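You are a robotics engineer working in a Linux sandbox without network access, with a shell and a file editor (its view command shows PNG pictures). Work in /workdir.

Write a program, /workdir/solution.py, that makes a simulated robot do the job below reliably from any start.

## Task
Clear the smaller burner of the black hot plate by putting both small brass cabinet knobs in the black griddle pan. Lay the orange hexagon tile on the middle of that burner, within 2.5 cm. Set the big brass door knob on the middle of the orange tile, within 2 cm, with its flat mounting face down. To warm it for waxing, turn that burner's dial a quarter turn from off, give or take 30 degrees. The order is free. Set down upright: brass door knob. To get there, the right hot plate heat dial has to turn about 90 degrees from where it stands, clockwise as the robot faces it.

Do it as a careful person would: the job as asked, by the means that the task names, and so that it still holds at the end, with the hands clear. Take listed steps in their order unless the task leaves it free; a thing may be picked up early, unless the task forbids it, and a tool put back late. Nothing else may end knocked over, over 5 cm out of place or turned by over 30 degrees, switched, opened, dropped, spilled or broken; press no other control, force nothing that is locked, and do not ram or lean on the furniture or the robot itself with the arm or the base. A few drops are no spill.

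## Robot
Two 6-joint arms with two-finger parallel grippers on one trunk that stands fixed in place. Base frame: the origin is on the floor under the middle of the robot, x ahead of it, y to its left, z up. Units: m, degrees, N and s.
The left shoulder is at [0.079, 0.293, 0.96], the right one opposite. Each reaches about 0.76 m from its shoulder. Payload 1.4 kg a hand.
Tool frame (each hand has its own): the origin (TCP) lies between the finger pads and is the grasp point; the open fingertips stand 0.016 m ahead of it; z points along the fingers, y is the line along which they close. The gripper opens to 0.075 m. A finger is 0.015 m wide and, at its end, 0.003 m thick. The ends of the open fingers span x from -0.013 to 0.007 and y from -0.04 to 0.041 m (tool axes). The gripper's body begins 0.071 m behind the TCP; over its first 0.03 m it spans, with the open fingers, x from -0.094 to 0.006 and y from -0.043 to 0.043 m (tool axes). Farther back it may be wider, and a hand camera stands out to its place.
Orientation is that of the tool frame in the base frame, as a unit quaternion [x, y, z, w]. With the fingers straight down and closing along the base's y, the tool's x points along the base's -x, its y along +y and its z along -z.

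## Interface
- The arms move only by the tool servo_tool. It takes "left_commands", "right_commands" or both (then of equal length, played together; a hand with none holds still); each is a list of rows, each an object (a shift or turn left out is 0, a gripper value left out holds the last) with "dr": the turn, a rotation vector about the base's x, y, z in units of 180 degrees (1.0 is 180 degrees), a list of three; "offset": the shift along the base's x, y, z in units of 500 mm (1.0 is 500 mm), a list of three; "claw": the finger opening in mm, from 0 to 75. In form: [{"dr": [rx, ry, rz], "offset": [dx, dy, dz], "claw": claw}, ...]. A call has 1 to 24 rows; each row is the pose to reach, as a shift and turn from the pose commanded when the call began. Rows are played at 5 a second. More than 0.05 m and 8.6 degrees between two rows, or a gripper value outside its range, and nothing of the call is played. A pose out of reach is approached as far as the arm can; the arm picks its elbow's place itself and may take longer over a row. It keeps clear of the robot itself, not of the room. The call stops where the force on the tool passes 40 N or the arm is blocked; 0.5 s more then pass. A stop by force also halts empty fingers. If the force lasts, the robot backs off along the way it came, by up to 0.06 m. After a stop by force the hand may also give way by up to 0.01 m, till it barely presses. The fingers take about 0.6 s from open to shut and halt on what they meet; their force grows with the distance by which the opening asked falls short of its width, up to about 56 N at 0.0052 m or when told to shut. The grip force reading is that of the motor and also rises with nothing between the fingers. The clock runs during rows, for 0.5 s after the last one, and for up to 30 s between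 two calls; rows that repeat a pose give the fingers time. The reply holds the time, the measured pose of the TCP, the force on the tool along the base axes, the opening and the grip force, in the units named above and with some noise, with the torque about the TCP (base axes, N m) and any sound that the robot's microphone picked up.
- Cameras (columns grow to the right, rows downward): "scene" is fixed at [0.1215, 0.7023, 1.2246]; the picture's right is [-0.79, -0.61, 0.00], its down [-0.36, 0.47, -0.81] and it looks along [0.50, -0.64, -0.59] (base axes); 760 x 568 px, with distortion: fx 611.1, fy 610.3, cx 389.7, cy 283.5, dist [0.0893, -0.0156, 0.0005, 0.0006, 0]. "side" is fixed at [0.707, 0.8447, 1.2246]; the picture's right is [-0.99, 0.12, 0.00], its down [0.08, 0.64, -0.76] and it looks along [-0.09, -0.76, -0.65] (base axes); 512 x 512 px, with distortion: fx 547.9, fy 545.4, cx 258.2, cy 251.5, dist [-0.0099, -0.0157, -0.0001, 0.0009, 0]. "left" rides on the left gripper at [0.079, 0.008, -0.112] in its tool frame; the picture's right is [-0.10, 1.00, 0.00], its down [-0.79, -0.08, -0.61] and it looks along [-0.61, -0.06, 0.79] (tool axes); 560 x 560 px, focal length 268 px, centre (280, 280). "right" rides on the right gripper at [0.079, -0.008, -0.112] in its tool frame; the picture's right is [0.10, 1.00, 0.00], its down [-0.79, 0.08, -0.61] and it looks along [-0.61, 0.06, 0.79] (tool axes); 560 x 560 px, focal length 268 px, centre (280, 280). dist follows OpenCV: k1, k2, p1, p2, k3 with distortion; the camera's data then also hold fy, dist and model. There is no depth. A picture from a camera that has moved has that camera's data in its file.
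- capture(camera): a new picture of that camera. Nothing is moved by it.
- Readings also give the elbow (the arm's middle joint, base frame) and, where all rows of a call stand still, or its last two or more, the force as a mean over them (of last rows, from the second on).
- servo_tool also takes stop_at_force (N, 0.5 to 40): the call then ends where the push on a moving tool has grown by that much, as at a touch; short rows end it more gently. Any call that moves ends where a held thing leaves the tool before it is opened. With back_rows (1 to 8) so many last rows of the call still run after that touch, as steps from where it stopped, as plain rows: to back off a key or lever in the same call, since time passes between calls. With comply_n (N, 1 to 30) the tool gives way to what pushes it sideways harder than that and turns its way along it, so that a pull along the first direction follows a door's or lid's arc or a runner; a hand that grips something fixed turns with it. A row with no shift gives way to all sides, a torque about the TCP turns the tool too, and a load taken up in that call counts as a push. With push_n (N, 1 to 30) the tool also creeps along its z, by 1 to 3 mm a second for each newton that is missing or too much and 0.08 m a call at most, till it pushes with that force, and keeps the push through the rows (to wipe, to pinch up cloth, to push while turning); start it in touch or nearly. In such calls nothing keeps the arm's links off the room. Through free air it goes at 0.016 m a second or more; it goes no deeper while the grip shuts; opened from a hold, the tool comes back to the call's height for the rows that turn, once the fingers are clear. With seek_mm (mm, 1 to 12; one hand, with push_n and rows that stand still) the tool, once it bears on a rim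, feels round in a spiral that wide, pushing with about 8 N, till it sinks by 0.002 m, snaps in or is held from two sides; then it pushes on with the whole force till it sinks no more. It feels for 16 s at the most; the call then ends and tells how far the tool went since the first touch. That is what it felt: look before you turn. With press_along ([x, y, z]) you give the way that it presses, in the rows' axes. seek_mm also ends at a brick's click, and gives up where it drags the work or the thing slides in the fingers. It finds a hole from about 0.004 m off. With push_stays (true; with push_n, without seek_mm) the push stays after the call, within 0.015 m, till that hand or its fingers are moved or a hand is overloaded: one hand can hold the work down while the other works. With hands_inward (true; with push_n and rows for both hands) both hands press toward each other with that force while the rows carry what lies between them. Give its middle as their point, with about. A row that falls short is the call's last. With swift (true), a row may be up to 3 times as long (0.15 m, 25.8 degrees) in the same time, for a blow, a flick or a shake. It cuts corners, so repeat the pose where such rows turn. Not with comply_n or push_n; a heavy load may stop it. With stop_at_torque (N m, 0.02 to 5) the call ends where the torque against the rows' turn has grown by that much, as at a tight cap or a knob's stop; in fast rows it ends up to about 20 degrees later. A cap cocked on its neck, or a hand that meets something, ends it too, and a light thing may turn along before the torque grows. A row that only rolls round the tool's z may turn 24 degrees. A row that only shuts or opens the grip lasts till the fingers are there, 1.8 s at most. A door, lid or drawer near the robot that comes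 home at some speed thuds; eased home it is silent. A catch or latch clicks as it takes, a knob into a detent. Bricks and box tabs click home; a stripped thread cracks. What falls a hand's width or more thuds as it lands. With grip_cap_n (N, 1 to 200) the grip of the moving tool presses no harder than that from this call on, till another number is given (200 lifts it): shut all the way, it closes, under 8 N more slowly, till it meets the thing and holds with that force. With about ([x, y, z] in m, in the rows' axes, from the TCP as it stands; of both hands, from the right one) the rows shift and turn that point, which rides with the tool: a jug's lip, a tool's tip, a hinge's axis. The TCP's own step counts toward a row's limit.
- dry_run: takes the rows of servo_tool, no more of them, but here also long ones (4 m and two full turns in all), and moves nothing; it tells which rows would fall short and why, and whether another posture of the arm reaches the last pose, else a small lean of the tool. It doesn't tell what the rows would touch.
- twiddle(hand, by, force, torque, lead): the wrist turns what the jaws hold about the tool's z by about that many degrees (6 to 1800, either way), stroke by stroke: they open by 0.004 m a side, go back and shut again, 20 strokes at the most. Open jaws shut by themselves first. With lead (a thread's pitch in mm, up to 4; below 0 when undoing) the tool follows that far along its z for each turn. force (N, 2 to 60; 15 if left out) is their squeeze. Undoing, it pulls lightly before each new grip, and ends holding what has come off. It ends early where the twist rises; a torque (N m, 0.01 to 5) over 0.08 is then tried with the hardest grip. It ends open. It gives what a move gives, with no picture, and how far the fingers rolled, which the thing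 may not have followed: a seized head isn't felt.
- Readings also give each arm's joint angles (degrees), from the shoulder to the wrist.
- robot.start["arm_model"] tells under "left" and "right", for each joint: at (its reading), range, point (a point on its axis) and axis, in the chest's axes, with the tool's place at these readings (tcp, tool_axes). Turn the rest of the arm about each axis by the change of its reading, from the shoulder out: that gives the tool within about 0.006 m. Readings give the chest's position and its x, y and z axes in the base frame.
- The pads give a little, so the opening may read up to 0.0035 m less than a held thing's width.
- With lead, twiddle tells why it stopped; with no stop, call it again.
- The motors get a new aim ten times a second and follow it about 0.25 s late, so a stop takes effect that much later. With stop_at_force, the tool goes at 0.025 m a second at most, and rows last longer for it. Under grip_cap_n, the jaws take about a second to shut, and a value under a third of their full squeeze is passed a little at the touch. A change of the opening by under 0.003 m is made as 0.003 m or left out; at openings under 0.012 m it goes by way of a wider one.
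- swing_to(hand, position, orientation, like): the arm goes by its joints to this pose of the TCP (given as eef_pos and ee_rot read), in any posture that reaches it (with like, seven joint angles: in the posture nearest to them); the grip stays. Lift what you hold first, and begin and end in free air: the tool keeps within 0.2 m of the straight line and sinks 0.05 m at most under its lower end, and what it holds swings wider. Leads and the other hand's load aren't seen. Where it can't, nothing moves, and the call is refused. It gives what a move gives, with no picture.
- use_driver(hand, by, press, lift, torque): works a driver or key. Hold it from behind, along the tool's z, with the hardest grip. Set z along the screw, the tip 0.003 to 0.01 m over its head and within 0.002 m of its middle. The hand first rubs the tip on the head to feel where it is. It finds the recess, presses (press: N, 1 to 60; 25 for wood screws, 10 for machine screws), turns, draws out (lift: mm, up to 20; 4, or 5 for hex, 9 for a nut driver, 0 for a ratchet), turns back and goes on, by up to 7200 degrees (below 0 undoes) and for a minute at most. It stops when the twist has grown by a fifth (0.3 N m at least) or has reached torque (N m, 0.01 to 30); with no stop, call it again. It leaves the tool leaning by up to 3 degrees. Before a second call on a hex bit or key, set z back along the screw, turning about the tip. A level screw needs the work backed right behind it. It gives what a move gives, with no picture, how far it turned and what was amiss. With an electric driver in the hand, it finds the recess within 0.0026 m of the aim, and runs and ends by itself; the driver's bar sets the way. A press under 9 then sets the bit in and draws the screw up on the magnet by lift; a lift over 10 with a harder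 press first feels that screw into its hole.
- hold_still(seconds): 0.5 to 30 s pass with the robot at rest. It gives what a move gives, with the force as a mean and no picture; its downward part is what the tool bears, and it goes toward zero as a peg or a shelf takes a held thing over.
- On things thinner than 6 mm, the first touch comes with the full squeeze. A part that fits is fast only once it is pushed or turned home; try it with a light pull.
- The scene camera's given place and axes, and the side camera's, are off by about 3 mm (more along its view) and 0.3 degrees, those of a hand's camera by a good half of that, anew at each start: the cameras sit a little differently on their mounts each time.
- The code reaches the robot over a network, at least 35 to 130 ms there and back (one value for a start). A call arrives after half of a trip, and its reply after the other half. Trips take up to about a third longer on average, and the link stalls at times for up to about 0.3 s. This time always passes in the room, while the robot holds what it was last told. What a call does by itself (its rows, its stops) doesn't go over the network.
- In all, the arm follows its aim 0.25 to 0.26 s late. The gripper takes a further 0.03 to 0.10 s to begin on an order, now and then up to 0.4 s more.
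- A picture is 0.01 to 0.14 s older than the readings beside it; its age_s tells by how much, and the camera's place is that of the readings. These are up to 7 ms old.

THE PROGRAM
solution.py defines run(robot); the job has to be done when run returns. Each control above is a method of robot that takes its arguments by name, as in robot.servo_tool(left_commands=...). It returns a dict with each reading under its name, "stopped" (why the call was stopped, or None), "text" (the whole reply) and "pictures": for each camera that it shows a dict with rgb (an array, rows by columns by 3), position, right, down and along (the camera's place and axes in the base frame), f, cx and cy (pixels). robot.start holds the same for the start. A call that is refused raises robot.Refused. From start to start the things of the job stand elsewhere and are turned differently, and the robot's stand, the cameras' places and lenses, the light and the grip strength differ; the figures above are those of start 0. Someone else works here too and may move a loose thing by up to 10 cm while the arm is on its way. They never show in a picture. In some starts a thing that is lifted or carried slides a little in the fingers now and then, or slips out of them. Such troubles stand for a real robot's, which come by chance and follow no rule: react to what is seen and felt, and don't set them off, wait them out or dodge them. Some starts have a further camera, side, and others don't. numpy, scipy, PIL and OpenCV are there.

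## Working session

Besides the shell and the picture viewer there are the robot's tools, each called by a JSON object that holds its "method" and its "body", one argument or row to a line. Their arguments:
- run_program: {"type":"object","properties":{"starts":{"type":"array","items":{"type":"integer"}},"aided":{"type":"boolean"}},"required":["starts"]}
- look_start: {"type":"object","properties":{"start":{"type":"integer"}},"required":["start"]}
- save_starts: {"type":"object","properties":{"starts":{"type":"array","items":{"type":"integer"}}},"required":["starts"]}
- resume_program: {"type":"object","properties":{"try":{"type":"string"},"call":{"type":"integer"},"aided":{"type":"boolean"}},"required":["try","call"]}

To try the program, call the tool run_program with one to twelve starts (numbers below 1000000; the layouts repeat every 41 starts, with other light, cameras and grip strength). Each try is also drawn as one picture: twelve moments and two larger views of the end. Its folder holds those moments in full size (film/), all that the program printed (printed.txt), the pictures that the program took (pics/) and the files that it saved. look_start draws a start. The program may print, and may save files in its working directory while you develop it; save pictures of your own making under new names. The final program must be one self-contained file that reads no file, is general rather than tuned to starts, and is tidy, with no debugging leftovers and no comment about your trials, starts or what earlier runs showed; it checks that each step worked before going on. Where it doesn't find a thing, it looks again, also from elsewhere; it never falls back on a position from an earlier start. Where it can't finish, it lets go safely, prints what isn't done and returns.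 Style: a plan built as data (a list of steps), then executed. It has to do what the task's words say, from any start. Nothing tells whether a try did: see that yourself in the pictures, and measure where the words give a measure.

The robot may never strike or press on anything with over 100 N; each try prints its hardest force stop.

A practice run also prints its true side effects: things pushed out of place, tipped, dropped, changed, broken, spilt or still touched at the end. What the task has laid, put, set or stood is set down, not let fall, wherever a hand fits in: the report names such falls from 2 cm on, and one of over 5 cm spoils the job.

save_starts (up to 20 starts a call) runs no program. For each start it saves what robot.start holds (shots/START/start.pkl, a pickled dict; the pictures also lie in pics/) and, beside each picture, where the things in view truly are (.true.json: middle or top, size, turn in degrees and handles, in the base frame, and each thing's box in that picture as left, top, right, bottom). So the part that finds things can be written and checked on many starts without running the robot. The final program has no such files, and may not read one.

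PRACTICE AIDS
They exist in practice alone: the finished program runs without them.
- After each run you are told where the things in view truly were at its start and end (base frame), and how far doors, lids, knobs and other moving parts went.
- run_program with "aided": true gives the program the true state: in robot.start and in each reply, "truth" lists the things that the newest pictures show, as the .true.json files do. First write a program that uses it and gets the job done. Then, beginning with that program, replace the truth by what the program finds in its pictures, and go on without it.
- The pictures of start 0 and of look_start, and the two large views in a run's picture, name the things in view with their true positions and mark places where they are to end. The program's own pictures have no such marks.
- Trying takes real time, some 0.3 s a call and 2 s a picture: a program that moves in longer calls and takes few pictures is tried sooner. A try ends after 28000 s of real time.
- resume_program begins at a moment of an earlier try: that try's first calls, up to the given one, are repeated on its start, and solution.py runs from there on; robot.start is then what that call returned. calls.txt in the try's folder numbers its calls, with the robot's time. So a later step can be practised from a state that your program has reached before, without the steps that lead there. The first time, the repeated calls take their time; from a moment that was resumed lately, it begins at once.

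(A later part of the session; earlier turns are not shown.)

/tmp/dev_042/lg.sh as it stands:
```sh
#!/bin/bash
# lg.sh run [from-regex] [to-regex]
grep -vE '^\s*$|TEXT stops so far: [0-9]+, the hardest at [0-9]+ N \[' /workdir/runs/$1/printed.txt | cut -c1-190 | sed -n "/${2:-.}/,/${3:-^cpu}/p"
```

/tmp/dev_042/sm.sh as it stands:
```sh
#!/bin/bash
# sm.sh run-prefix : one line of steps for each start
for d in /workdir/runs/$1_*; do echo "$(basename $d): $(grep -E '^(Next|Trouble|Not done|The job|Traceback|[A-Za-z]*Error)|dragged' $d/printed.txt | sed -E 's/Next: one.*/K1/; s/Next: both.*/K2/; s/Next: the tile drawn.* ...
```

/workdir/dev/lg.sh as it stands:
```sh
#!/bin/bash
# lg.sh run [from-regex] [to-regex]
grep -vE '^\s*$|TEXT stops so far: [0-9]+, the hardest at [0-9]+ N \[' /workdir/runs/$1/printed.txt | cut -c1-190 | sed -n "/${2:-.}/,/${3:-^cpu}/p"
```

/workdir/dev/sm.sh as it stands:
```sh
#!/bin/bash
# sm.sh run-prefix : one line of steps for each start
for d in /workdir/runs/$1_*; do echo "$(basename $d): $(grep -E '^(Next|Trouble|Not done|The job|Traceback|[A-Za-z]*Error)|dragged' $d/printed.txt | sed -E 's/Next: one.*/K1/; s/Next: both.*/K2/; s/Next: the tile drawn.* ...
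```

{"method": "run_program", "body": {
  "starts": [211,212,213,214,215,216,217,218,219,220,221,222],
  "aided": true
}}

```text
start 211: the program ran to its end; ended at 312 s after 142 calls; force stops 0; side effects: none; picture: runs/055_start211/film.png
truly, at the start (base frame, m): cabinet knob middle [0.59, -0.07, 0.527], turned 180.0 degrees; griddle pan middle [0.686, 0.117, 0.537], turned -30.0 degrees; cabinet knob middle [0.65, -0.05, 0.527], turned 180.0 degrees; hexagon floor tile middle [0.5, -0.32, 0.493], turned 180.0 degrees; right plate top [0.64, -0.085, 0.515], turned -90.0 degrees; brass door knob middle [0.629, -0.282, 0.472], turned 36.0 degrees; right hot plate heat dial middle [0.499, -0.085, 0.479], turned to 210.0 degrees (shut 210.0, open 0.0); soda cup middle [0.53, -0.575, 0.815], turned 180.0 degrees; finish nail box middle [0.5, -0.32, 0.465], turned 180.0 degrees; left hot plate heat dial middle [0.499, 0.165, 0.479], turned to 210.0 degrees (shut 210.0, open 0.0); takeout box middle [0.7, -0.61, 0.77], turned -90.0 degrees; hot plate middle [0.635, 0.04, 0.477], turned -90.0 degrees
truly, at the end (base frame, m): cabinet knob middle [0.623, 0.118, 0.532], turned -163.0 degrees; griddle pan middle [0.686, 0.117, 0.537], turned -30.0 degrees; cabinet knob middle [0.565, 0.122, 0.532], turned -162.0 degrees; hexagon floor tile middle [0.642, -0.08, 0.518], turned 169.0 degrees; right plate top [0.64, -0.085, 0.515], turned -90.0 degrees; brass door knob middle [0.642, -0.08, 0.554], turned 55.0 degrees; right hot plate heat dial middle [0.498, -0.085, 0.479], turned to 119.6 degrees (shut 210.0, open 0.0); soda cup middle [0.53, -0.575, 0.815], turned 180.0 degrees
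truly, parts that move: right hot plate heat dial turns from 210 (shut) to 0 (open) degrees: 210 at the start, 119.6 to 210 on the way, 119.6 at the end; left hot plate heat dial turns from 210 (shut) to 0 (open) degrees: 210 at the start, 210 to 210 on the way, 210 at the end; microwave door turns from 0 (shut) to 100 (open) degrees: 0 at the start, 0 to 0 on the way, 0 at the end

start 212: the program ran to its end; ended at 316 s after 152 calls; force stops 0; side effects: none; picture: runs/055_start212/film.png
truly, at the start (base frame, m): cabinet knob middle [0.59, 0.03, 0.527], turned 180.0 degrees; griddle pan middle [0.686, 0.217, 0.537], turned -30.0 degrees; cabinet knob middle [0.65, 0.05, 0.527], turned 180.0 degrees; hexagon floor tile middle [0.5, -0.22, 0.493], turned 180.0 degrees; right plate top [0.64, 0.015, 0.515], turned -90.0 degrees; brass door knob middle [0.603, -0.225, 0.472], turned 71.0 degrees; right hot plate heat dial middle [0.499, 0.015, 0.479], turned to 210.0 degrees (shut 210.0, open 0.0); soda cup middle [0.53, -0.475, 0.815], turned 180.0 degrees; finish nail box middle [0.5, -0.22, 0.465], turned 180.0 degrees; takeout box middle [0.7, -0.51, 0.77], turned -90.0 degrees; left hot plate heat dial middle [0.499, 0.265, 0.479], turned to 210.0 degrees (shut 210.0, open 0.0); microwave door middle [0.448, -0.614, 0.591], turned to 0.0 degrees (shut 0.0, open 100.0)
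truly, at the end (base frame, m): cabinet knob middle [0.621, 0.218, 0.532], turned -163.0 degrees; griddle pan middle [0.686, 0.217, 0.537], turned -30.0 degrees; cabinet knob middle [0.588, 0.252, 0.532], turned -163.0 degrees; hexagon floor tile middle [0.646, 0.013, 0.518], turned -120.0 degrees; right plate top [0.64, 0.015, 0.515], turned -90.0 degrees; brass door knob middle [0.648, 0.015, 0.554], turned 77.0 degrees; right hot plate heat dial middle [0.498, 0.015, 0.479], turned to 122.0 degrees (shut 210.0, open 0.0); soda cup middle [0.53, -0.475, 0.815], turned 180.0 degrees
truly, parts that move: right hot plate heat dial turns from 210 (shut) to 0 (open) degrees: 210 at the start, 122 to 210 on the way, 122 at the end; left hot plate heat dial turns from 210 (shut) to 0 (open) degrees: 210 at the start, 210 to 210 on the way, 210 at the end; microwave door turns from 0 (shut) to 100 (open) degrees: 0 at the start, 0 to 0 on the way, 0 at the end

start 213: the program ran to its end; ended at 307 s after 141 calls; force stops 0; side effects: none; picture: runs/055_start213/film.png
truly, at the start (base frame, m): cabinet knob middle [0.54, -0.12, 0.527], turned 180.0 degrees; griddle pan middle [0.636, 0.067, 0.537], turned -30.0 degrees; cabinet knob middle [0.6, -0.1, 0.527], turned 180.0 degrees; hexagon floor tile middle [0.45, -0.37, 0.493], turned 180.0 degrees; right plate top [0.59, -0.135, 0.515], turned -90.0 degrees; brass door knob middle [0.569, -0.363, 0.472], turned -56.0 degrees; right hot plate heat dial middle [0.448, -0.135, 0.479], turned to 210.0 degrees (shut 210.0, open 0.0); left hot plate heat dial middle [0.449, 0.115, 0.479], turned to 210.0 degrees (shut 210.0, open 0.0); hot plate middle [0.585, -0.01, 0.477], turned -90.0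 degrees; soda cup middle [0.48, -0.625, 0.815], turned 180.0 degrees; finish nail box middle [0.45, -0.37, 0.465], turned 180.0 degrees
truly, at the end (base frame, m): cabinet knob middle [0.54, 0.048, 0.532], turned -164.0 degrees; griddle pan middle [0.636, 0.067, 0.537], turned -30.0 degrees; cabinet knob middle [0.506, 0.105, 0.532], turned -158.0 degrees; hexagon floor tile middle [0.584, -0.133, 0.518], turned 173.0 degrees; right plate top [0.59, -0.135, 0.515], turned -90.0 degrees; brass door knob middle [0.584, -0.134, 0.554], turned -33.0 degrees; right hot plate heat dial middle [0.448, -0.135, 0.479], turned to 120.3 degrees (shut 210.0, open 0.0); soda cup middle [0.48, -0.625, 0.815], turned 180.0 degrees
truly, parts that move: right hot plate heat dial turns from 210 (shut) to 0 (open) degrees: 210 at the start, 120.3 to 210 on the way, 120.3 at the end; left hot plate heat dial turns from 210 (shut) to 0 (open) degrees: 210 at the start, 210 to 210 on the way, 210 at the end; microwave door turns from 0 (shut) to 100 (open) degrees: 0 at the start, 0 to 0 on the way, 0 at the end; microwave turntable turns from 0 (shut) to 90 (open) degrees: 0 at the start, 0 to 0 on the way, 0 at the end

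start 214: the program ran to its end; ended at 430 s after 206 calls; force stops 0; side effects: none; picture: runs/055_start214/film.png
truly, at the start (base frame, m): cabinet knob middle [0.49, 0.13, 0.527], turned 180.0 degrees; griddle pan middle [0.586, 0.317, 0.537], turned -30.0 degrees; cabinet knob middle [0.55, 0.15, 0.527], turned 180.0 degrees; hexagon floor tile middle [0.4, -0.12, 0.493], turned 180.0 degrees; right plate top [0.54, 0.115, 0.515], turned -90.0 degrees; brass door knob middle [0.498, -0.176, 0.472], turned 70.0 degrees; right hot plate heat dial middle [0.399, 0.115, 0.479], turned to 210.0 degrees (shut 210.0, open 0.0); soda cup middle [0.43, -0.375, 0.815], turned 180.0 degrees; finish nail box middle [0.4, -0.12, 0.465], turned 180.0 degrees; takeout box middle [0.6, -0.41, 0.77], turned -90.0 degrees; hot plate middle [0.535, 0.24, 0.477], turned -90.0 degrees; left hot plate heat dial middle [0.399, 0.365, 0.479], turned to 210.0 degrees (shut 210.0, open 0.0); microwave door middle [0.348, -0.514, 0.591], turned to 0.0 degrees (shut 0.0, open 100.0)
truly, at the end (base frame, m): cabinet knob middle [0.517, 0.319, 0.532], turned -156.0 degrees; griddle pan middle [0.585, 0.317, 0.537], turned -30.0 degrees; cabinet knob middle [0.556, 0.353, 0.532], turned -156.0 degrees; hexagon floor tile middle [0.544, 0.116, 0.518], turned -125.0 degrees; right plate top [0.539, 0.115, 0.515], turned -90.0 degrees; brass door knob middle [0.544, 0.119, 0.554], turned 96.0 degrees; right hot plate heat dial middle [0.398, 0.115, 0.479], turned to 125.3 degrees (shut 210.0, open 0.0); soda cup middle [0.43, -0.375, 0.815], turned 180.0 degrees; takeout box middle [0.47, -0.59, 0.76], turned -90.0 degrees; takeout box middle [0.6, -0.41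, 0.77], turned -90.0 degrees; microwave door middle [0.348, -0.514, 0.591], turned to 0.0 degrees (shut 0.0, open 100.0)
truly, parts that move: right hot plate heat dial turns from 210 (shut) to 0 (open) degrees: 210 at the start, 112.8 to 210 on the way, 125.3 at the end; left hot plate heat dial turns from 210 (shut) to 0 (open) degrees: 210 at the start, 210 to 210 on the way, 210 at the end; microwave door turns from 0 (shut) to 100 (open) degrees: 0 at the start, 0 to 0 on the way, 0 at the end

start 215: the program ran to its end; ended at 326 s after 124 calls; force stops 0; side effects: cabinet knob was let fall 5 cm into its place; picture: runs/055_start215/film.png
truly, at the start (base frame, m): cabinet knob middle [0.54, 0.03, 0.527], turned 180.0 degrees; griddle pan middle [0.636, 0.217, 0.537], turned -30.0 degrees; cabinet knob middle [0.6, 0.05, 0.527], turned 180.0 degrees; hexagon floor tile middle [0.45, -0.22, 0.493], turned 180.0 degrees; right plate top [0.59, 0.015, 0.515], turned -90.0 degrees; brass door knob middle [0.579, -0.286, 0.472], turned 13.0 degrees; right hot plate heat dial middle [0.449, 0.015, 0.479], turned to 210.0 degrees (shut 210.0, open 0.0); soda cup middle [0.48, -0.475, 0.815], turned 180.0 degrees; left hot plate heat dial middle [0.449, 0.265, 0.479], turned to 210.0 degrees (shut 210.0, open 0.0); finish nail box middle [0.45, -0.22, 0.465], turned 180.0 degrees; hot plate middle [0.585, 0.14, 0.477], turned -90.0 degrees
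truly, at the end (base frame, m): cabinet knob middle [0.581, 0.218, 0.532], turned -155.0 degrees; griddle pan middle [0.636, 0.217, 0.537], turned -30.0 degrees; cabinet knob middle [0.6, 0.109, 0.517], turned -152.0 degrees; hexagon floor tile middle [0.45, -0.22, 0.493], turned 180.0 degrees; right plate top [0.59, 0.015, 0.515], turned -90.0 degrees; brass door knob middle [0.579, -0.286, 0.472], turned 13.0 degrees; right hot plate heat dial middle [0.449, 0.015, 0.479], turned to 210.0 degrees (shut 210.0, open 0.0); soda cup middle [0.48, -0.475, 0.815], turned 180.0 degrees
truly, parts that move: right hot plate heat dial turns from 210 (shut) to 0 (open) degrees: 210 at the start, 210 to 210 on the way, 210 at the end; left hot plate heat dial turns from 210 (shut) to 0 (open) degrees: 210 at the start, 210 to 210 on the way, 210 at the end

start 216: the program ran to its end; ended at 310 s after 142 calls; force stops 0; side effects: none; picture: runs/055_start216/film.png
truly, at the start (base frame, m): cabinet knob middle [0.59, 0.03, 0.527], turned 180.0 degrees; griddle pan middle [0.686, 0.217, 0.537], turned -30.0 degrees; cabinet knob middle [0.65, 0.05, 0.527], turned 180.0 degrees; hexagon floor tile middle [0.5, -0.22, 0.493], turned 180.0 degrees; right plate top [0.64, 0.015, 0.515], turned -90.0 degrees; brass door knob middle [0.601, -0.26, 0.472], turned -21.0 degrees; right hot plate heat dial middle [0.499, 0.015, 0.479], turned to 210.0 degrees (shut 210.0, open 0.0); soda cup middle [0.53, -0.475, 0.815], turned 180.0 degrees; left hot plate heat dial middle [0.499, 0.265, 0.479], turned to 210.0 degrees (shut 210.0, open 0.0); finish nail box middle [0.5, -0.22, 0.465], turned 180.0 degrees
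truly, at the end (base frame, m): cabinet knob middle [0.619, 0.219, 0.532], turned -162.0 degrees; griddle pan middle [0.685, 0.217, 0.537], turned -30.0 degrees; cabinet knob middle [0.599, 0.278, 0.532], turned -160.0 degrees; hexagon floor tile middle [0.643, 0.016, 0.518], turned -124.0 degrees; right plate top [0.639, 0.015, 0.515], turned -90.0 degrees; brass door knob middle [0.645, 0.017, 0.554], turned -6.0 degrees; right hot plate heat dial middle [0.497, 0.015, 0.479], turned to 123.5 degrees (shut 210.0, open 0.0)
truly, parts that move: right hot plate heat dial turns from 210 (shut) to 0 (open) degrees: 210 at the start, 123.5 to 210 on the way, 123.5 at the end; left hot plate heat dial turns from 210 (shut) to 0 (open) degrees: 210 at the start, 210 to 210 on the way, 210 at the end; microwave door turns from 0 (shut) to 100 (open) degrees: 0 at the start, 0 to 0 on the way, 0 at the end

start 217: the program ran to its end; ended at 388 s after 173 calls; force stops 0; side effects: none; picture: runs/055_start217/film.png
truly, at the start (base frame, m): cabinet knob middle [0.54, 0.18, 0.527], turned 180.0 degrees; griddle pan middle [0.636, 0.367, 0.537], turned -30.0 degrees; cabinet knob middle [0.6, 0.2, 0.527], turned 180.0 degrees; hexagon floor tile middle [0.45, -0.07, 0.493], turned 180.0 degrees; right plate top [0.59, 0.165, 0.515], turned -90.0 degrees; brass door knob middle [0.565, -0.063, 0.472], turned 58.0 degrees; right hot plate heat dial middle [0.449, 0.165, 0.479], turned to 210.0 degrees (shut 210.0, open 0.0); soda cup middle [0.48, -0.325, 0.815], turned 180.0 degrees; finish nail box middle [0.45, -0.07, 0.465], turned 180.0 degrees; takeout box middle [0.65, -0.36, 0.77], turned -90.0 degrees; left hot plate heat dial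 middle [0.449, 0.415, 0.479], turned to 210.0 degrees (shut 210.0, open 0.0); hot plate middle [0.585, 0.29, 0.477], turned -90.0 degrees; microwave door middle [0.398, -0.464, 0.591], turned to 0.0 degrees (shut 0.0, open 100.0)
truly, at the end (base frame, m): cabinet knob middle [0.572, 0.367, 0.532], turned -157.0 degrees; griddle pan middle [0.636, 0.367, 0.537], turned -30.0 degrees; cabinet knob middle [0.607, 0.401, 0.532], turned -153.0 degrees; hexagon floor tile middle [0.595, 0.164, 0.518], turned -151.0 degrees; right plate top [0.59, 0.165, 0.515], turned -90.0 degrees; brass door knob middle [0.601, 0.16, 0.554], turned 97.0 degrees; right hot plate heat dial middle [0.448, 0.165, 0.479], turned to 120.5 degrees (shut 210.0, open 0.0); soda cup middle [0.48, -0.325, 0.815], turned 180.0 degrees; takeout box middle [0.52, -0.54, 0.76], turned -90.0 degrees; microwave door middle [0.398, -0.464, 0.591], turned to 0.0 degrees (shut 0.0, open 100.0); takeout box middle [0.65, -0.36, 0.77], turned -90.0 degrees
truly, parts that move: right hot plate heat dial turns from 210 (shut) to 0 (open) degrees: 210 at the start, 120.5 to 210 on the way, 120.5 at the end; left hot plate heat dial turns from 210 (shut) to 0 (open) degrees: 210 at the start, 210 to 210 on the way, 210 at the end; microwave door turns from 0 (shut) to 100 (open) degrees: 0 at the start, 0 to 0 on the way, 0 at the end

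start 218: the program ran to its end; ended at 336 s after 150 calls; force stops 0; side effects: none; picture: runs/055_start218/film.png
truly, at the start (base frame, m): cabinet knob middle [0.54, 0.08, 0.527], turned 180.0 degrees; griddle pan middle [0.636, 0.267, 0.537], turned -30.0 degrees; cabinet knob middle [0.6, 0.1, 0.527], turned 180.0 degrees; hexagon floor tile middle [0.45, -0.17, 0.493], turned 180.0 degrees; right plate top [0.59, 0.065, 0.515], turned -90.0 degrees; brass door knob middle [0.55, -0.211, 0.472], turned -29.0 degrees; right hot plate heat dial middle [0.449, 0.065, 0.479], turned to 210.0 degrees (shut 210.0, open 0.0); soda cup middle [0.48, -0.425, 0.815], turned 180.0 degrees; left hot plate heat dial middle [0.449, 0.315, 0.479], turned to 210.0 degrees (shut 210.0, open 0.0); finish nail box middle [0.45, -0.17, 0.465], turned 180.0 degrees; hot plate middle [0.585, 0.19, 0.477], turned -90.0 degrees; takeout box middle [0.65, -0.46, 0.77], turned -90.0 degrees
truly, at the end (base frame, m): cabinet knob middle [0.571, 0.267, 0.532], turned -159.0 degrees; griddle pan middle [0.635, 0.267, 0.537], turned -30.0 degrees; cabinet knob middle [0.538, 0.302, 0.532], turned -159.0 degrees; hexagon floor tile middle [0.596, 0.067, 0.518], turned -129.0 degrees; right plate top [0.589, 0.065, 0.515], turned -90.0 degrees; brass door knob middle [0.596, 0.066, 0.554], turned -5.0 degrees; right hot plate heat dial middle [0.448, 0.065, 0.479], turned to 120.2 degrees (shut 210.0, open 0.0); soda cup middle [0.48, -0.425, 0.815], turned 180.0 degrees; microwave door middle [0.398, -0.564, 0.591], turned to 0.0 degrees (shut 0.0, open 100.0); takeout box middle [0.52, -0.64, 0.76], turned -90.0 degrees; takeout box middle [0.65, -0.46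, 0.77], turned -90.0 degrees
truly, parts that move: right hot plate heat dial turns from 210 (shut) to 0 (open) degrees: 210 at the start, 120.2 to 210 on the way, 120.2 at the end; left hot plate heat dial turns from 210 (shut) to 0 (open) degrees: 210 at the start, 210 to 210 on the way, 210 at the end; microwave door turns from 0 (shut) to 100 (open) degrees: 0 at the start, 0 to 0 on the way, 0 at the end

start 219: the program ran to its end; ended at 329 s after 150 calls; force stops 0; side effects: none; picture: runs/055_start219/film.png
truly, at the start (base frame, m): cabinet knob middle [0.54, 0.08, 0.527], turned 180.0 degrees; griddle pan middle [0.636, 0.267, 0.537], turned -30.0 degrees; cabinet knob middle [0.6, 0.1, 0.527], turned 180.0 degrees; hexagon floor tile middle [0.45, -0.17, 0.493], turned 180.0 degrees; right plate top [0.59, 0.065, 0.515], turned -90.0 degrees; brass door knob middle [0.584, -0.238, 0.472], turned -152.0 degrees; right hot plate heat dial middle [0.449, 0.065, 0.479], turned to 210.0 degrees (shut 210.0, open 0.0); soda cup middle [0.48, -0.425, 0.815], turned 180.0 degrees; finish nail box middle [0.45, -0.17, 0.465], turned 180.0 degrees; takeout box middle [0.65, -0.46, 0.77], turned -90.0 degrees; microwave door middle [0.398, -0.564, 0.591], turned to 0.0 degrees (shut 0.0, open 100.0); left hot plate heat dial middle [0.449, 0.315, 0.479], turned to 210.0 degrees (shut 210.0, open 0.0)
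truly, at the end (base frame, m): cabinet knob middle [0.571, 0.268, 0.532], turned -160.0 degrees; griddle pan middle [0.635, 0.266, 0.537], turned -30.0 degrees; cabinet knob middle [0.537, 0.304, 0.532], turned -158.0 degrees; hexagon floor tile middle [0.595, 0.069, 0.518], turned -133.0 degrees; right plate top [0.589, 0.065, 0.515], turned -90.0 degrees; brass door knob middle [0.594, 0.069, 0.554], turned -124.0 degrees; right hot plate heat dial middle [0.447, 0.065, 0.479], turned to 121.8 degrees (shut 210.0, open 0.0); soda cup middle [0.48, -0.425, 0.815], turned 180.0 degrees; microwave door middle [0.398, -0.564, 0.591], turned to 0.0 degrees (shut 0.0, open 100.0); takeout box middle [0.52, -0.64, 0.76], turned -90.0 degrees; takeout box middle [0.65, -0.46, 0.77], turned -90.0 degrees
truly, parts that move: right hot plate heat dial turns from 210 (shut) to 0 (open) degrees: 210 at the start, 121.8 to 210 on the way, 121.8 at the end; microwave door turns from 0 (shut) to 100 (open) degrees: 0 at the start, 0 to 0 on the way, 0 at the end; left hot plate heat dial turns from 210 (shut) to 0 (open) degrees: 210 at the start, 210 to 210 on the way, 210 at the end

start 220: the program ran to its end; ended at 342 s after 156 calls; force stops 0; side effects: none; picture: runs/055_start220/film.png
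truly, at the start (base frame, m): cabinet knob middle [0.54, 0.03, 0.527], turned 180.0 degrees; griddle pan middle [0.636, 0.217, 0.537], turned -30.0 degrees; cabinet knob middle [0.6, 0.05, 0.527], turned 180.0 degrees; hexagon floor tile middle [0.45, -0.22, 0.493], turned 180.0 degrees; right plate top [0.59, 0.015, 0.515], turned -90.0 degrees; brass door knob middle [0.577, -0.22, 0.472], turned 92.0 degrees; right hot plate heat dial middle [0.449, 0.015, 0.479], turned to 210.0 degrees (shut 210.0, open 0.0); soda cup middle [0.48, -0.475, 0.815], turned 180.0 degrees; takeout box middle [0.65, -0.51, 0.77], turned -90.0 degrees; finish nail box middle [0.45, -0.22, 0.465], turned 180.0 degrees; left hot plate heat dial middle [0.449, 0.265, 0.479], turned to 210.0 degrees (shut 210.0, open 0.0); microwave door middle [0.398, -0.614, 0.591], turned to 0.0 degrees (shut 0.0, open 100.0); hot plate middle [0.585, 0.14, 0.477], turned -90.0 degrees; takeout box middle [0.52, -0.69, 0.76], turned -90.0 degrees
truly, at the end (base frame, m): cabinet knob middle [0.575, 0.219, 0.532], turned -160.0 degrees; griddle pan middle [0.636, 0.217, 0.537], turned -30.0 degrees; cabinet knob middle [0.546, 0.254, 0.532], turned -162.0 degrees; hexagon floor tile middle [0.593, 0.016, 0.518], turned -127.0 degrees; right plate top [0.59, 0.015, 0.515], turned -90.0 degrees; brass door knob middle [0.596, 0.018, 0.554], turned 114.0 degrees; right hot plate heat dial middle [0.449, 0.015, 0.479], turned to 119.8 degrees (shut 210.0, open 0.0); soda cup middle [0.48, -0.475, 0.815], turned 180.0 degrees
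truly, parts that move: right hot plate heat dial turns from 210 (shut) to 0 (open) degrees: 210 at the start, 119.8 to 210 on the way, 119.8 at the end; left hot plate heat dial turns from 210 (shut) to 0 (open) degrees: 210 at the start, 210 to 210 on the way, 210 at the end; microwave door turns from 0 (shut) to 100 (open) degrees: 0 at the start, 0 to 0 on the way, 0 at the end

start 221: the program ran to its end; ended at 341 s after 159 calls; force stops 0; side effects: none; picture: runs/055_start221/film.png
truly, at the start (base frame, m): cabinet knob middle [0.54, -0.02, 0.527], turned 180.0 degrees; griddle pan middle [0.636, 0.167, 0.537], turned -30.0 degrees; cabinet knob middle [0.6, 0.0, 0.527], turned 180.0 degrees; hexagon floor tile middle [0.45, -0.27, 0.493], turned 180.0 degrees; right plate top [0.59, -0.035, 0.515], turned -90.0 degrees; brass door knob middle [0.554, -0.283, 0.472], turned 91.0 degrees; right hot plate heat dial middle [0.449, -0.035, 0.479], turned to 210.0 degrees (shut 210.0, open 0.0); soda cup middle [0.48, -0.525, 0.815], turned 180.0 degrees; takeout box middle [0.65, -0.56, 0.77], turned -90.0 degrees; finish nail box middle [0.45, -0.27, 0.465], turned 180.0 degrees; left hot plate heat dial middle [0.449, 0.215, 0.479], turned to 210.0 degrees (shut 210.0, open 0.0); hot plate middle [0.585, 0.09, 0.477], turned -90.0 degrees
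truly, at the end (base frame, m): cabinet knob middle [0.571, 0.169, 0.532], turned -161.0 degrees; griddle pan middle [0.636, 0.167, 0.537], turned -30.0 degrees; cabinet knob middle [0.536, 0.203, 0.532], turned -163.0 degrees; hexagon floor tile middle [0.595, -0.034, 0.518], turned -122.0 degrees; right plate top [0.59, -0.035, 0.515], turned -90.0 degrees; brass door knob middle [0.596, -0.033, 0.554], turned 113.0 degrees; right hot plate heat dial middle [0.448, -0.035, 0.479], turned to 124.5 degrees (shut 210.0, open 0.0); soda cup middle [0.48, -0.525, 0.815], turned 180.0 degrees
truly, parts that move: right hot plate heat dial turns from 210 (shut) to 0 (open) degrees: 210 at the start, 124.5 to 210 on the way, 124.5 at the end; left hot plate heat dial turns from 210 (shut) to 0 (open) degrees: 210 at the start, 210 to 210 on the way, 210 at the end; microwave door turns from 0 (shut) to 100 (open) degrees: 0 at the start, 0 to 0 on the way, 0 at the end

start 222: the program ran to its end; ended at 442 s after 207 calls; force stops 0; side effects: none; picture: runs/055_start222/film.png
truly, at the start (base frame, m): cabinet knob middle [0.59, 0.03, 0.527], turned 180.0 degrees; griddle pan middle [0.686, 0.217, 0.537], turned -30.0 degrees; cabinet knob middle [0.65, 0.05, 0.527], turned 180.0 degrees; hexagon floor tile middle [0.5, -0.22, 0.493], turned 180.0 degrees; right plate top [0.64, 0.015, 0.515], turned -90.0 degrees; brass door knob middle [0.618, -0.259, 0.472], turned -149.0 degrees; right hot plate heat dial middle [0.499, 0.015, 0.479], turned to 210.0 degrees (shut 210.0, open 0.0); soda cup middle [0.53, -0.475, 0.815], turned 180.0 degrees; left hot plate heat dial middle [0.499, 0.265, 0.479], turned to 210.0 degrees (shut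 210.0, open 0.0); finish nail box middle [0.5, -0.22, 0.465], turned 180.0 degrees; hot plate middle [0.635, 0.14, 0.477], turned -90.0 degrees
truly, at the end (base frame, m): cabinet knob middle [0.609, 0.228, 0.532], turned -167.0 degrees; griddle pan middle [0.674, 0.22, 0.537], turned -35.0 degrees; cabinet knob middle [0.589, 0.287, 0.532], turned -162.0 degrees; hexagon floor tile middle [0.615, 0.025, 0.518], turned -121.0 degrees; right plate top [0.611, 0.022, 0.515], turned -95.0 degrees; brass door knob middle [0.614, 0.024, 0.554], turned -138.0 degrees; right hot plate heat dial middle [0.47, 0.034, 0.479], turned to 114.8 degrees (shut 210.0, open 0.0); soda cup middle [0.53, -0.475, 0.815], turned 180.0 degrees
truly, parts that move: right hot plate heat dial turns from 210 (shut) to 0 (open) degrees: 210 at the start, 114.8 to 210 on the way, 114.8 at the end; left hot plate heat dial turns from 210 (shut) to 0 (open) degrees: 210 at the start, 210 to 210 on the way, 210 at the end; microwave door turns from 0 (shut) to 100 (open) degrees: 0 at the start, 0 to 0 on the way, 0 at the end
```

```bash
cd /workdir/dev; ./sm.sh 055; ./lg.sh 055_start215 'Next: both' | head -150
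```

```text
055_start211: K1 K2 draw lay door dial DONE 
055_start212: K1 K2 draw lay door dial DONE 
055_start213: K1 K2 draw lay door dial DONE 
055_start214: K1 K2 draw lay door dial dial dial dial DONE 
055_start215: K1 {the second cabinet knob is no longer where it was} K1 K2 {the left arm was stopped: stopped in row 9 (left hand): the held thing} K2 {the first cabinet knob is no longer where it was} K2 {the first cabinet knob is no longer where it was} K2 {the first cabinet knob is no longer where it was} K2 {the first cabinet knob is no longer where it was} K2 {the first cabinet knob is no longer where it was} K2 {the first cabinet knob is no longer where it was} K2 {the first cabinet knob is no longer where it was} Not done: both cabinet knobs in the pan; the tile drawn over an edge; the tile on the burner; the tile on the burner's middle; the door knob upright on the tile's middle; the dial a quarte
055_start216: K1 K2 draw lay door dial DONE 
055_start217: K1 K2 draw lay door door dial DONE 
055_start218: K1 K2 draw lay door dial DONE 
055_start219: K1 K2 draw lay door dial DONE 
055_start220: K1 K2 draw lay door dial dial DONE 
055_start221: K1 K2 draw lay door {the right arm was stopped: stopped in row 5 (right hand): the held thi} door dial DONE 
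055_start222: K1 K2 K2 draw draw lay door dial dial DONE 
Next: both cabinet knobs in the pan
   [49] travel left c0.0 h-25 p52 i0 err [ 1.3 -2.4  2.6]
   [50] aim first cabinet knob e[0.7 0.1 0.5] shift [-0.3  1.1 -0.9] off [ 0.2  0.3  0.5  0.7 -0.3  4.1]
   [52] aim first cabinet knob e[0.7 0.1 0.4] shift [ 0.4  0.9 -0.1] off [ 0.2  0.3  0.5  0.8 -0.3  4.1]
   [53] settle [-0.1  0.7 -0.5] sag [ 0.2 -0.  -0.1  0.1  0.1  0. ]
   [54] grip [36.   6.5] 0.0375 err [ 5.7 -2.1  6.6] F [-4.2, 0.4, 4.4]
   [58] settle [ 0.1 -0.6  0.9] sag [ 0.2 -0.1 -0.   0.1  0.1 -0. ]
   [59] grip [32.   6.5] 0.0335 err [-0.3  1.8 -1.4] F [-3.2, 2.1, 1.8]
   [60] grip [28.   6.5] 0.028 err [ 0.2  1.3 -0.5] F [-1.5, 0.8, 1.5]
   [61] grip [24.   6.5] 0.0278 err [ 0.3  1.5 -0.5] F [-3.0, 1.1, 0.2]
   [62] grip [ 0. 18.] 0.0275 err [ 0.2  1.3 -0.6] F [0.3, 0.8, 1.0]
   [63] took first cabinet knob [-0.8 -0.   9.2] w 0.027 err [-2.   3.2 -3.3]
   [63] route 3 over [25 33 41 49 57 65 71 44 55 57 61 54 47 39 32 25] z [102 110 118 126 134 142 138 136 136 138 142 135 128 120 113 106]
      [64] TEXT stopped in row 9 (left hand): the held thing left the tool; the commanded pose is now the measured one [14.2, 76.2, 0.0, 83.5, -19.3, 89.5, 4.0] [0.5792, 0.1638, 0.6009]
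Trouble: the left arm was stopped: stopped in row 9 (left hand): the held thing left the tool; the commanded pose is now the measured one
   [66] grip [20.] 0.02 err [2.  0.4 1.9] F [-1.6, 1.3, 1.2]
   [69] travel left c0.0 h-24 p70 i312 err [2.4 2.7 0.2]
      [70] TRUE cabinet knob [0.6, 0.109, 0.517] -152.0 180
   [70] update 0.57 True [ 0.2  0.2  0.4  0.9 -0.2  3.8]
   [72] observe le sc si tile e[ 1.  -1.6 -0.1] door e[ 2.1 -3.   0. ] firs e[ 4.5 -5.7 -2.9] seco e[ 1.2  1.1 -0. ] box [ 1.  -3.6] 3
Next: both cabinet knobs in the pan
   [73] travel left c1.3 h-65 p44 i0 err [0.  0.1 1.4]
Trouble: the first cabinet knob is no longer where it was
   [75] grip [69.5] 0.0695 err [ 2.2 -1.   2.9] F [1.0, 0.0, -0.3]
   [76] travel left c0.0 h-24 p70 i312 err [-0.5 -1.8  0.5]
   [77] update 0.58 True [ 0.1  0.2  0.4  1.1 -0.2  3.8]
   [79] observe le sc si tile e[ 0.9 -1.5  0. ] door e[ 2.5 -2.8  0. ] firs e[ 4.5 -2.1 -2.9] seco e[ 1.7  1.2 -0. ] box [ 1.9 -3.5] 5
Next: both cabinet knobs in the pan
   [80] travel left c1.7 h-65 p48 i0 err [-0.4  0.4  0.4]
Trouble: the first cabinet knob is no longer where it was
   [82] grip [69.5] 0.0695 err [ 4.5 -1.9  4.4] F [-0.2, 1.2, 0.4]
   [83] travel left c0.0 h-24 p70 i312 err [ 0.6 -2.2 -0.7]
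   [84] update 0.57 True [ 0.   0.1  0.3  1.2 -0.2  3.6]
   [86] observe le sc si tile e[ 0.8 -1.9  0.1] door e[ 2.4 -3.3  0. ] firs e[ 4.9 -3.  -2.9] seco e[ 1.6  1.3 -0. ] box [ 1.8 -3.9] 5
Next: both cabinet knobs in the pan
   [87] travel left c1.3 h-65 p44 i0 err [ 4.5 -0.5  1.6]
Trouble: the first cabinet knob is no longer where it was
   [89] grip [69.5] 0.0695 err [ 1.2  0.5 -1.1] F [0.0, -0.4, 0.9]
   [90] travel left c0.0 h-24 p70 i312 err [-1.4 -0.  -1.3]
   [91] update 0.59 True [ 0.   0.   0.3  1.3 -0.2  3.6]
   [93] observe le sc si tile e[ 0.7 -1.8  0.2] door e[ 2.3 -3.2  0. ] firs e[ 4.8 -3.4 -2.9] seco e[ 1.6  1.4 -0. ] box [ 1.7 -3.8] 4
Next: both cabinet knobs in the pan
   [94] travel left c1.3 h-65 p44 i0 err [-2.1  0.3  0.4]
Trouble: the first cabinet knob is no longer where it was
   [96] grip [69.5] 0.0695 err [ 2.1 -0.1  4.5] F [-2.3, -1.0, 2.6]
   [97] travel left c0.0 h-24 p70 i312 err [-0.5  1.6 -1.5]
   [98] update 0.56 True [-0.1  0.   0.4  1.1 -0.2  3.6]
   [100] observe le sc si tile e[ 0.7 -1.8  0.2] door e[ 2.2 -3.7  0. ] firs e[ 5.3 -2.9 -2.9] seco e[ 1.1  0.9 -0. ] box [ 1.7 -3.8] 5
Next: both cabinet knobs in the pan
   [101] travel left c1.3 h-65 p44 i0 err [ 0.  -0.9 -0.5]
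Trouble: the first cabinet knob is no longer where it was
   [103] grip [69.5] 0.0695 err [ 1.9 -1.3  2.1] F [-0.4, -0.1, 0.6]
   [104] travel left c0.0 h-24 p70 i312 err [-1.7  0.5 -0.7]
   [105] update 0.57 True [-0.1 -0.   0.4  1.2 -0.3  3.5]
   [107] observe le sc si tile e[ 0.6 -1.7  0.2] door e[ 2.2 -3.6  0. ] firs e[ 5.3 -2.4 -2.9] seco e[ 1.6  0.9 -0. ] box [ 1.6 -3.7] 5
Next: both cabinet knobs in the pan
   [108] travel left c1.4 h-65 p44 i0 err [ 1.1 -1.4  3.2]
Trouble: the first cabinet knob is no longer where it was
   [110] grip [69.5] 0.0695 err [ 1.4 -1.9  3.4] F [-0.4, 0.4, 0.6]
   [111] travel left c0.0 h-24 p70 i312 err [ 0.6 -0.4 -0.8]
   [112] update 0.58 True [-0.1 -0.1  0.5  1.1 -0.3  3.6]
   [114] observe le sc si tile e[ 0.5 -1.6  0.3] door e[ 2.1 -3.6  0. ] firs e[ 5.2 -2.8 -2.9] seco e[ 1.5  1.  -0. ] box [ 1.5 -3.6] 4
Next: both cabinet knobs in the pan
   [115] travel left c1.3 h-65 p44 i0 err [-1.1  0.4  0.7]
Trouble: the first cabinet knob is no longer where it was
   [117] grip [69.5] 0.0695 err [ 2.5 -1.1  2.9] F [0.6, 0.1, 0.8]
   [118] travel left c0.0 h-24 p70 i312 err [-2.6 -0.3 -1.8]
   [119] update 0.59 True [-0.1 -0.1  0.6  1.  -0.2  3.5]
   [121] observe le sc si tile e[ 0.5 -1.6  0.3] door e[ 2.5 -4.   0. ] firs e[ 5.1 -2.8 -2.9] seco e[ 1.4  1.  -0. ] box [ 0.5 -3.6] 3
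   [122] travel left c0.6 h0 p90 i10 err [2.5 0.7 3.6]
   [124] observe sc si tile e[ 0.5 -1.6  0.3] door e[ 1.  -3.5  0. ] firs e[ -3.4 -10.3  -2.9] seco e[ 0.4  0.  -0. ] box [ 1.5 -4.6] 5
Not done: both cabinet knobs in the pan; the tile drawn over an edge; the tile on the burner; the tile on the burner's middle; the door knob upright on the tile's middle; the dial a quarter 
cpu 168
```

View /workdir/runs/055_start215/film.png

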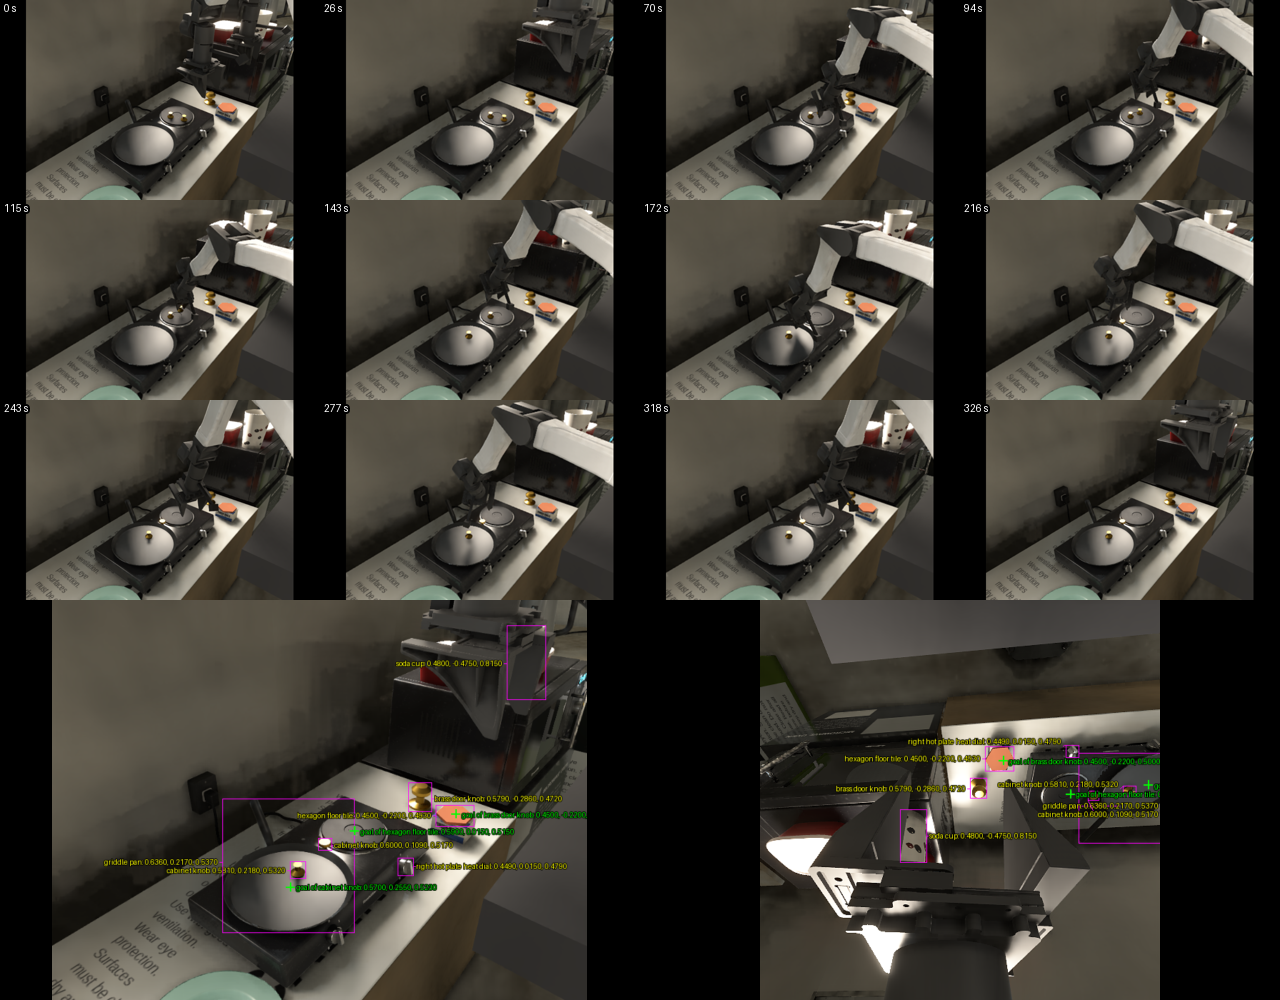

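```bash
cd /workdir/runs/055_start215; ls pics | sed -n 1,200p | tr '\n' ' ' | cut -c1-1500; python - <<'EOF'
import cv2,glob,numpy as np
ims=[]
for f in ['pics/070_left.png','pics/074_left.png']:
    g=glob.glob(f)
    print(f,g)
EOF
cat calls.txt | sed -n 68,78p | cut -c1-120
```

```text
000_left.json 000_left.png 000_right.json 000_right.png 000_scene.json 000_scene.png 000_side.json 000_side.png 001_scene.json 001_scene.png 002_side.json 002_side.png 003_left.json 003_left.png 004_right.json 004_right.png 008_right.json 008_right.png 012_left.json 012_left.png 013_left.json 013_left.png 015_scene.json 015_scene.png 016_side.json 016_side.png 019_left.json 019_left.png 021_left.json 021_left.png 028_left.json 028_left.png 029_scene.json 029_scene.png 030_side.json 030_side.png 033_left.json 033_left.png 035_left.json 035_left.png 050_left.json 050_left.png 058_left.json 058_left.png 059_scene.json 059_scene.png 060_side.json 060_side.png 063_left.json 063_left.png 065_left.json 065_left.png 086_left.json 086_left.png 087_scene.json 087_scene.png 088_side.json 088_side.png 091_left.json 091_left.png 094_left.json 094_left.png 095_scene.json 095_scene.png 096_side.json 096_side.png 099_left.json 099_left.png 102_left.json 102_left.png 103_scene.json 103_scene.png 104_side.json 104_side.png 107_left.json 107_left.png 110_left.json 110_left.png 111_scene.json 111_scene.png 112_side.json 112_side.png 114_left.json 114_left.png 118_left.json 118_left.png 119_scene.json 119_scene.png 120_side.json 120_side.png 122_left.json 122_left.png 126_left.json 126_left.png 127_scene.json 127_scene.png 128_side.json 128_side.png 130_left.json 130_left.png 134_left.json 134_left.png 135_scene.json 135_scene.png 136_side.json 136_side.png 138_left.json 138_left.png 142_left.jso
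pics/070_left.png []
pics/074_left.png []
68 178.2 s servo_tool
69 180.3 s servo_tool
70 180.4 s capture
71 182.3 s capture
72 182.5 s capture
73 195.3 s servo_tool
74 195.4 s capture
75 197.8 s servo_tool
76 200.7 s servo_tool
77 200.8 s capture
78 202.8 s capture
```

```bash
cd /workdir/runs/055_start215; python - <<'EOF'
import cv2,glob,numpy as np
ims=[]
for f in ['pics/086_left.png','pics/091_left.png','pics/087_scene.png','pics/088_side.png']:
    im=cv2.imread(f)
    if 'left' in f: im=im[::-1,::-1]
    ims.append(cv2.resize(im,(int(im.shape[1]*700/im.shape[0]),700),interpolation=cv2.INTER_CUBIC))
a=np.hstack(ims[:2]); b=np.hstack(ims[2:]); W=max(a.shape[1],b.shape[1])
cv2.imwrite('/workdir/dev/c1.png',np.vstack([np.pad(r,((0,0),(0,W-r.shape[1]),(0,0))) for r in (a,b)]))
EOF
```

```text
(no output)
```

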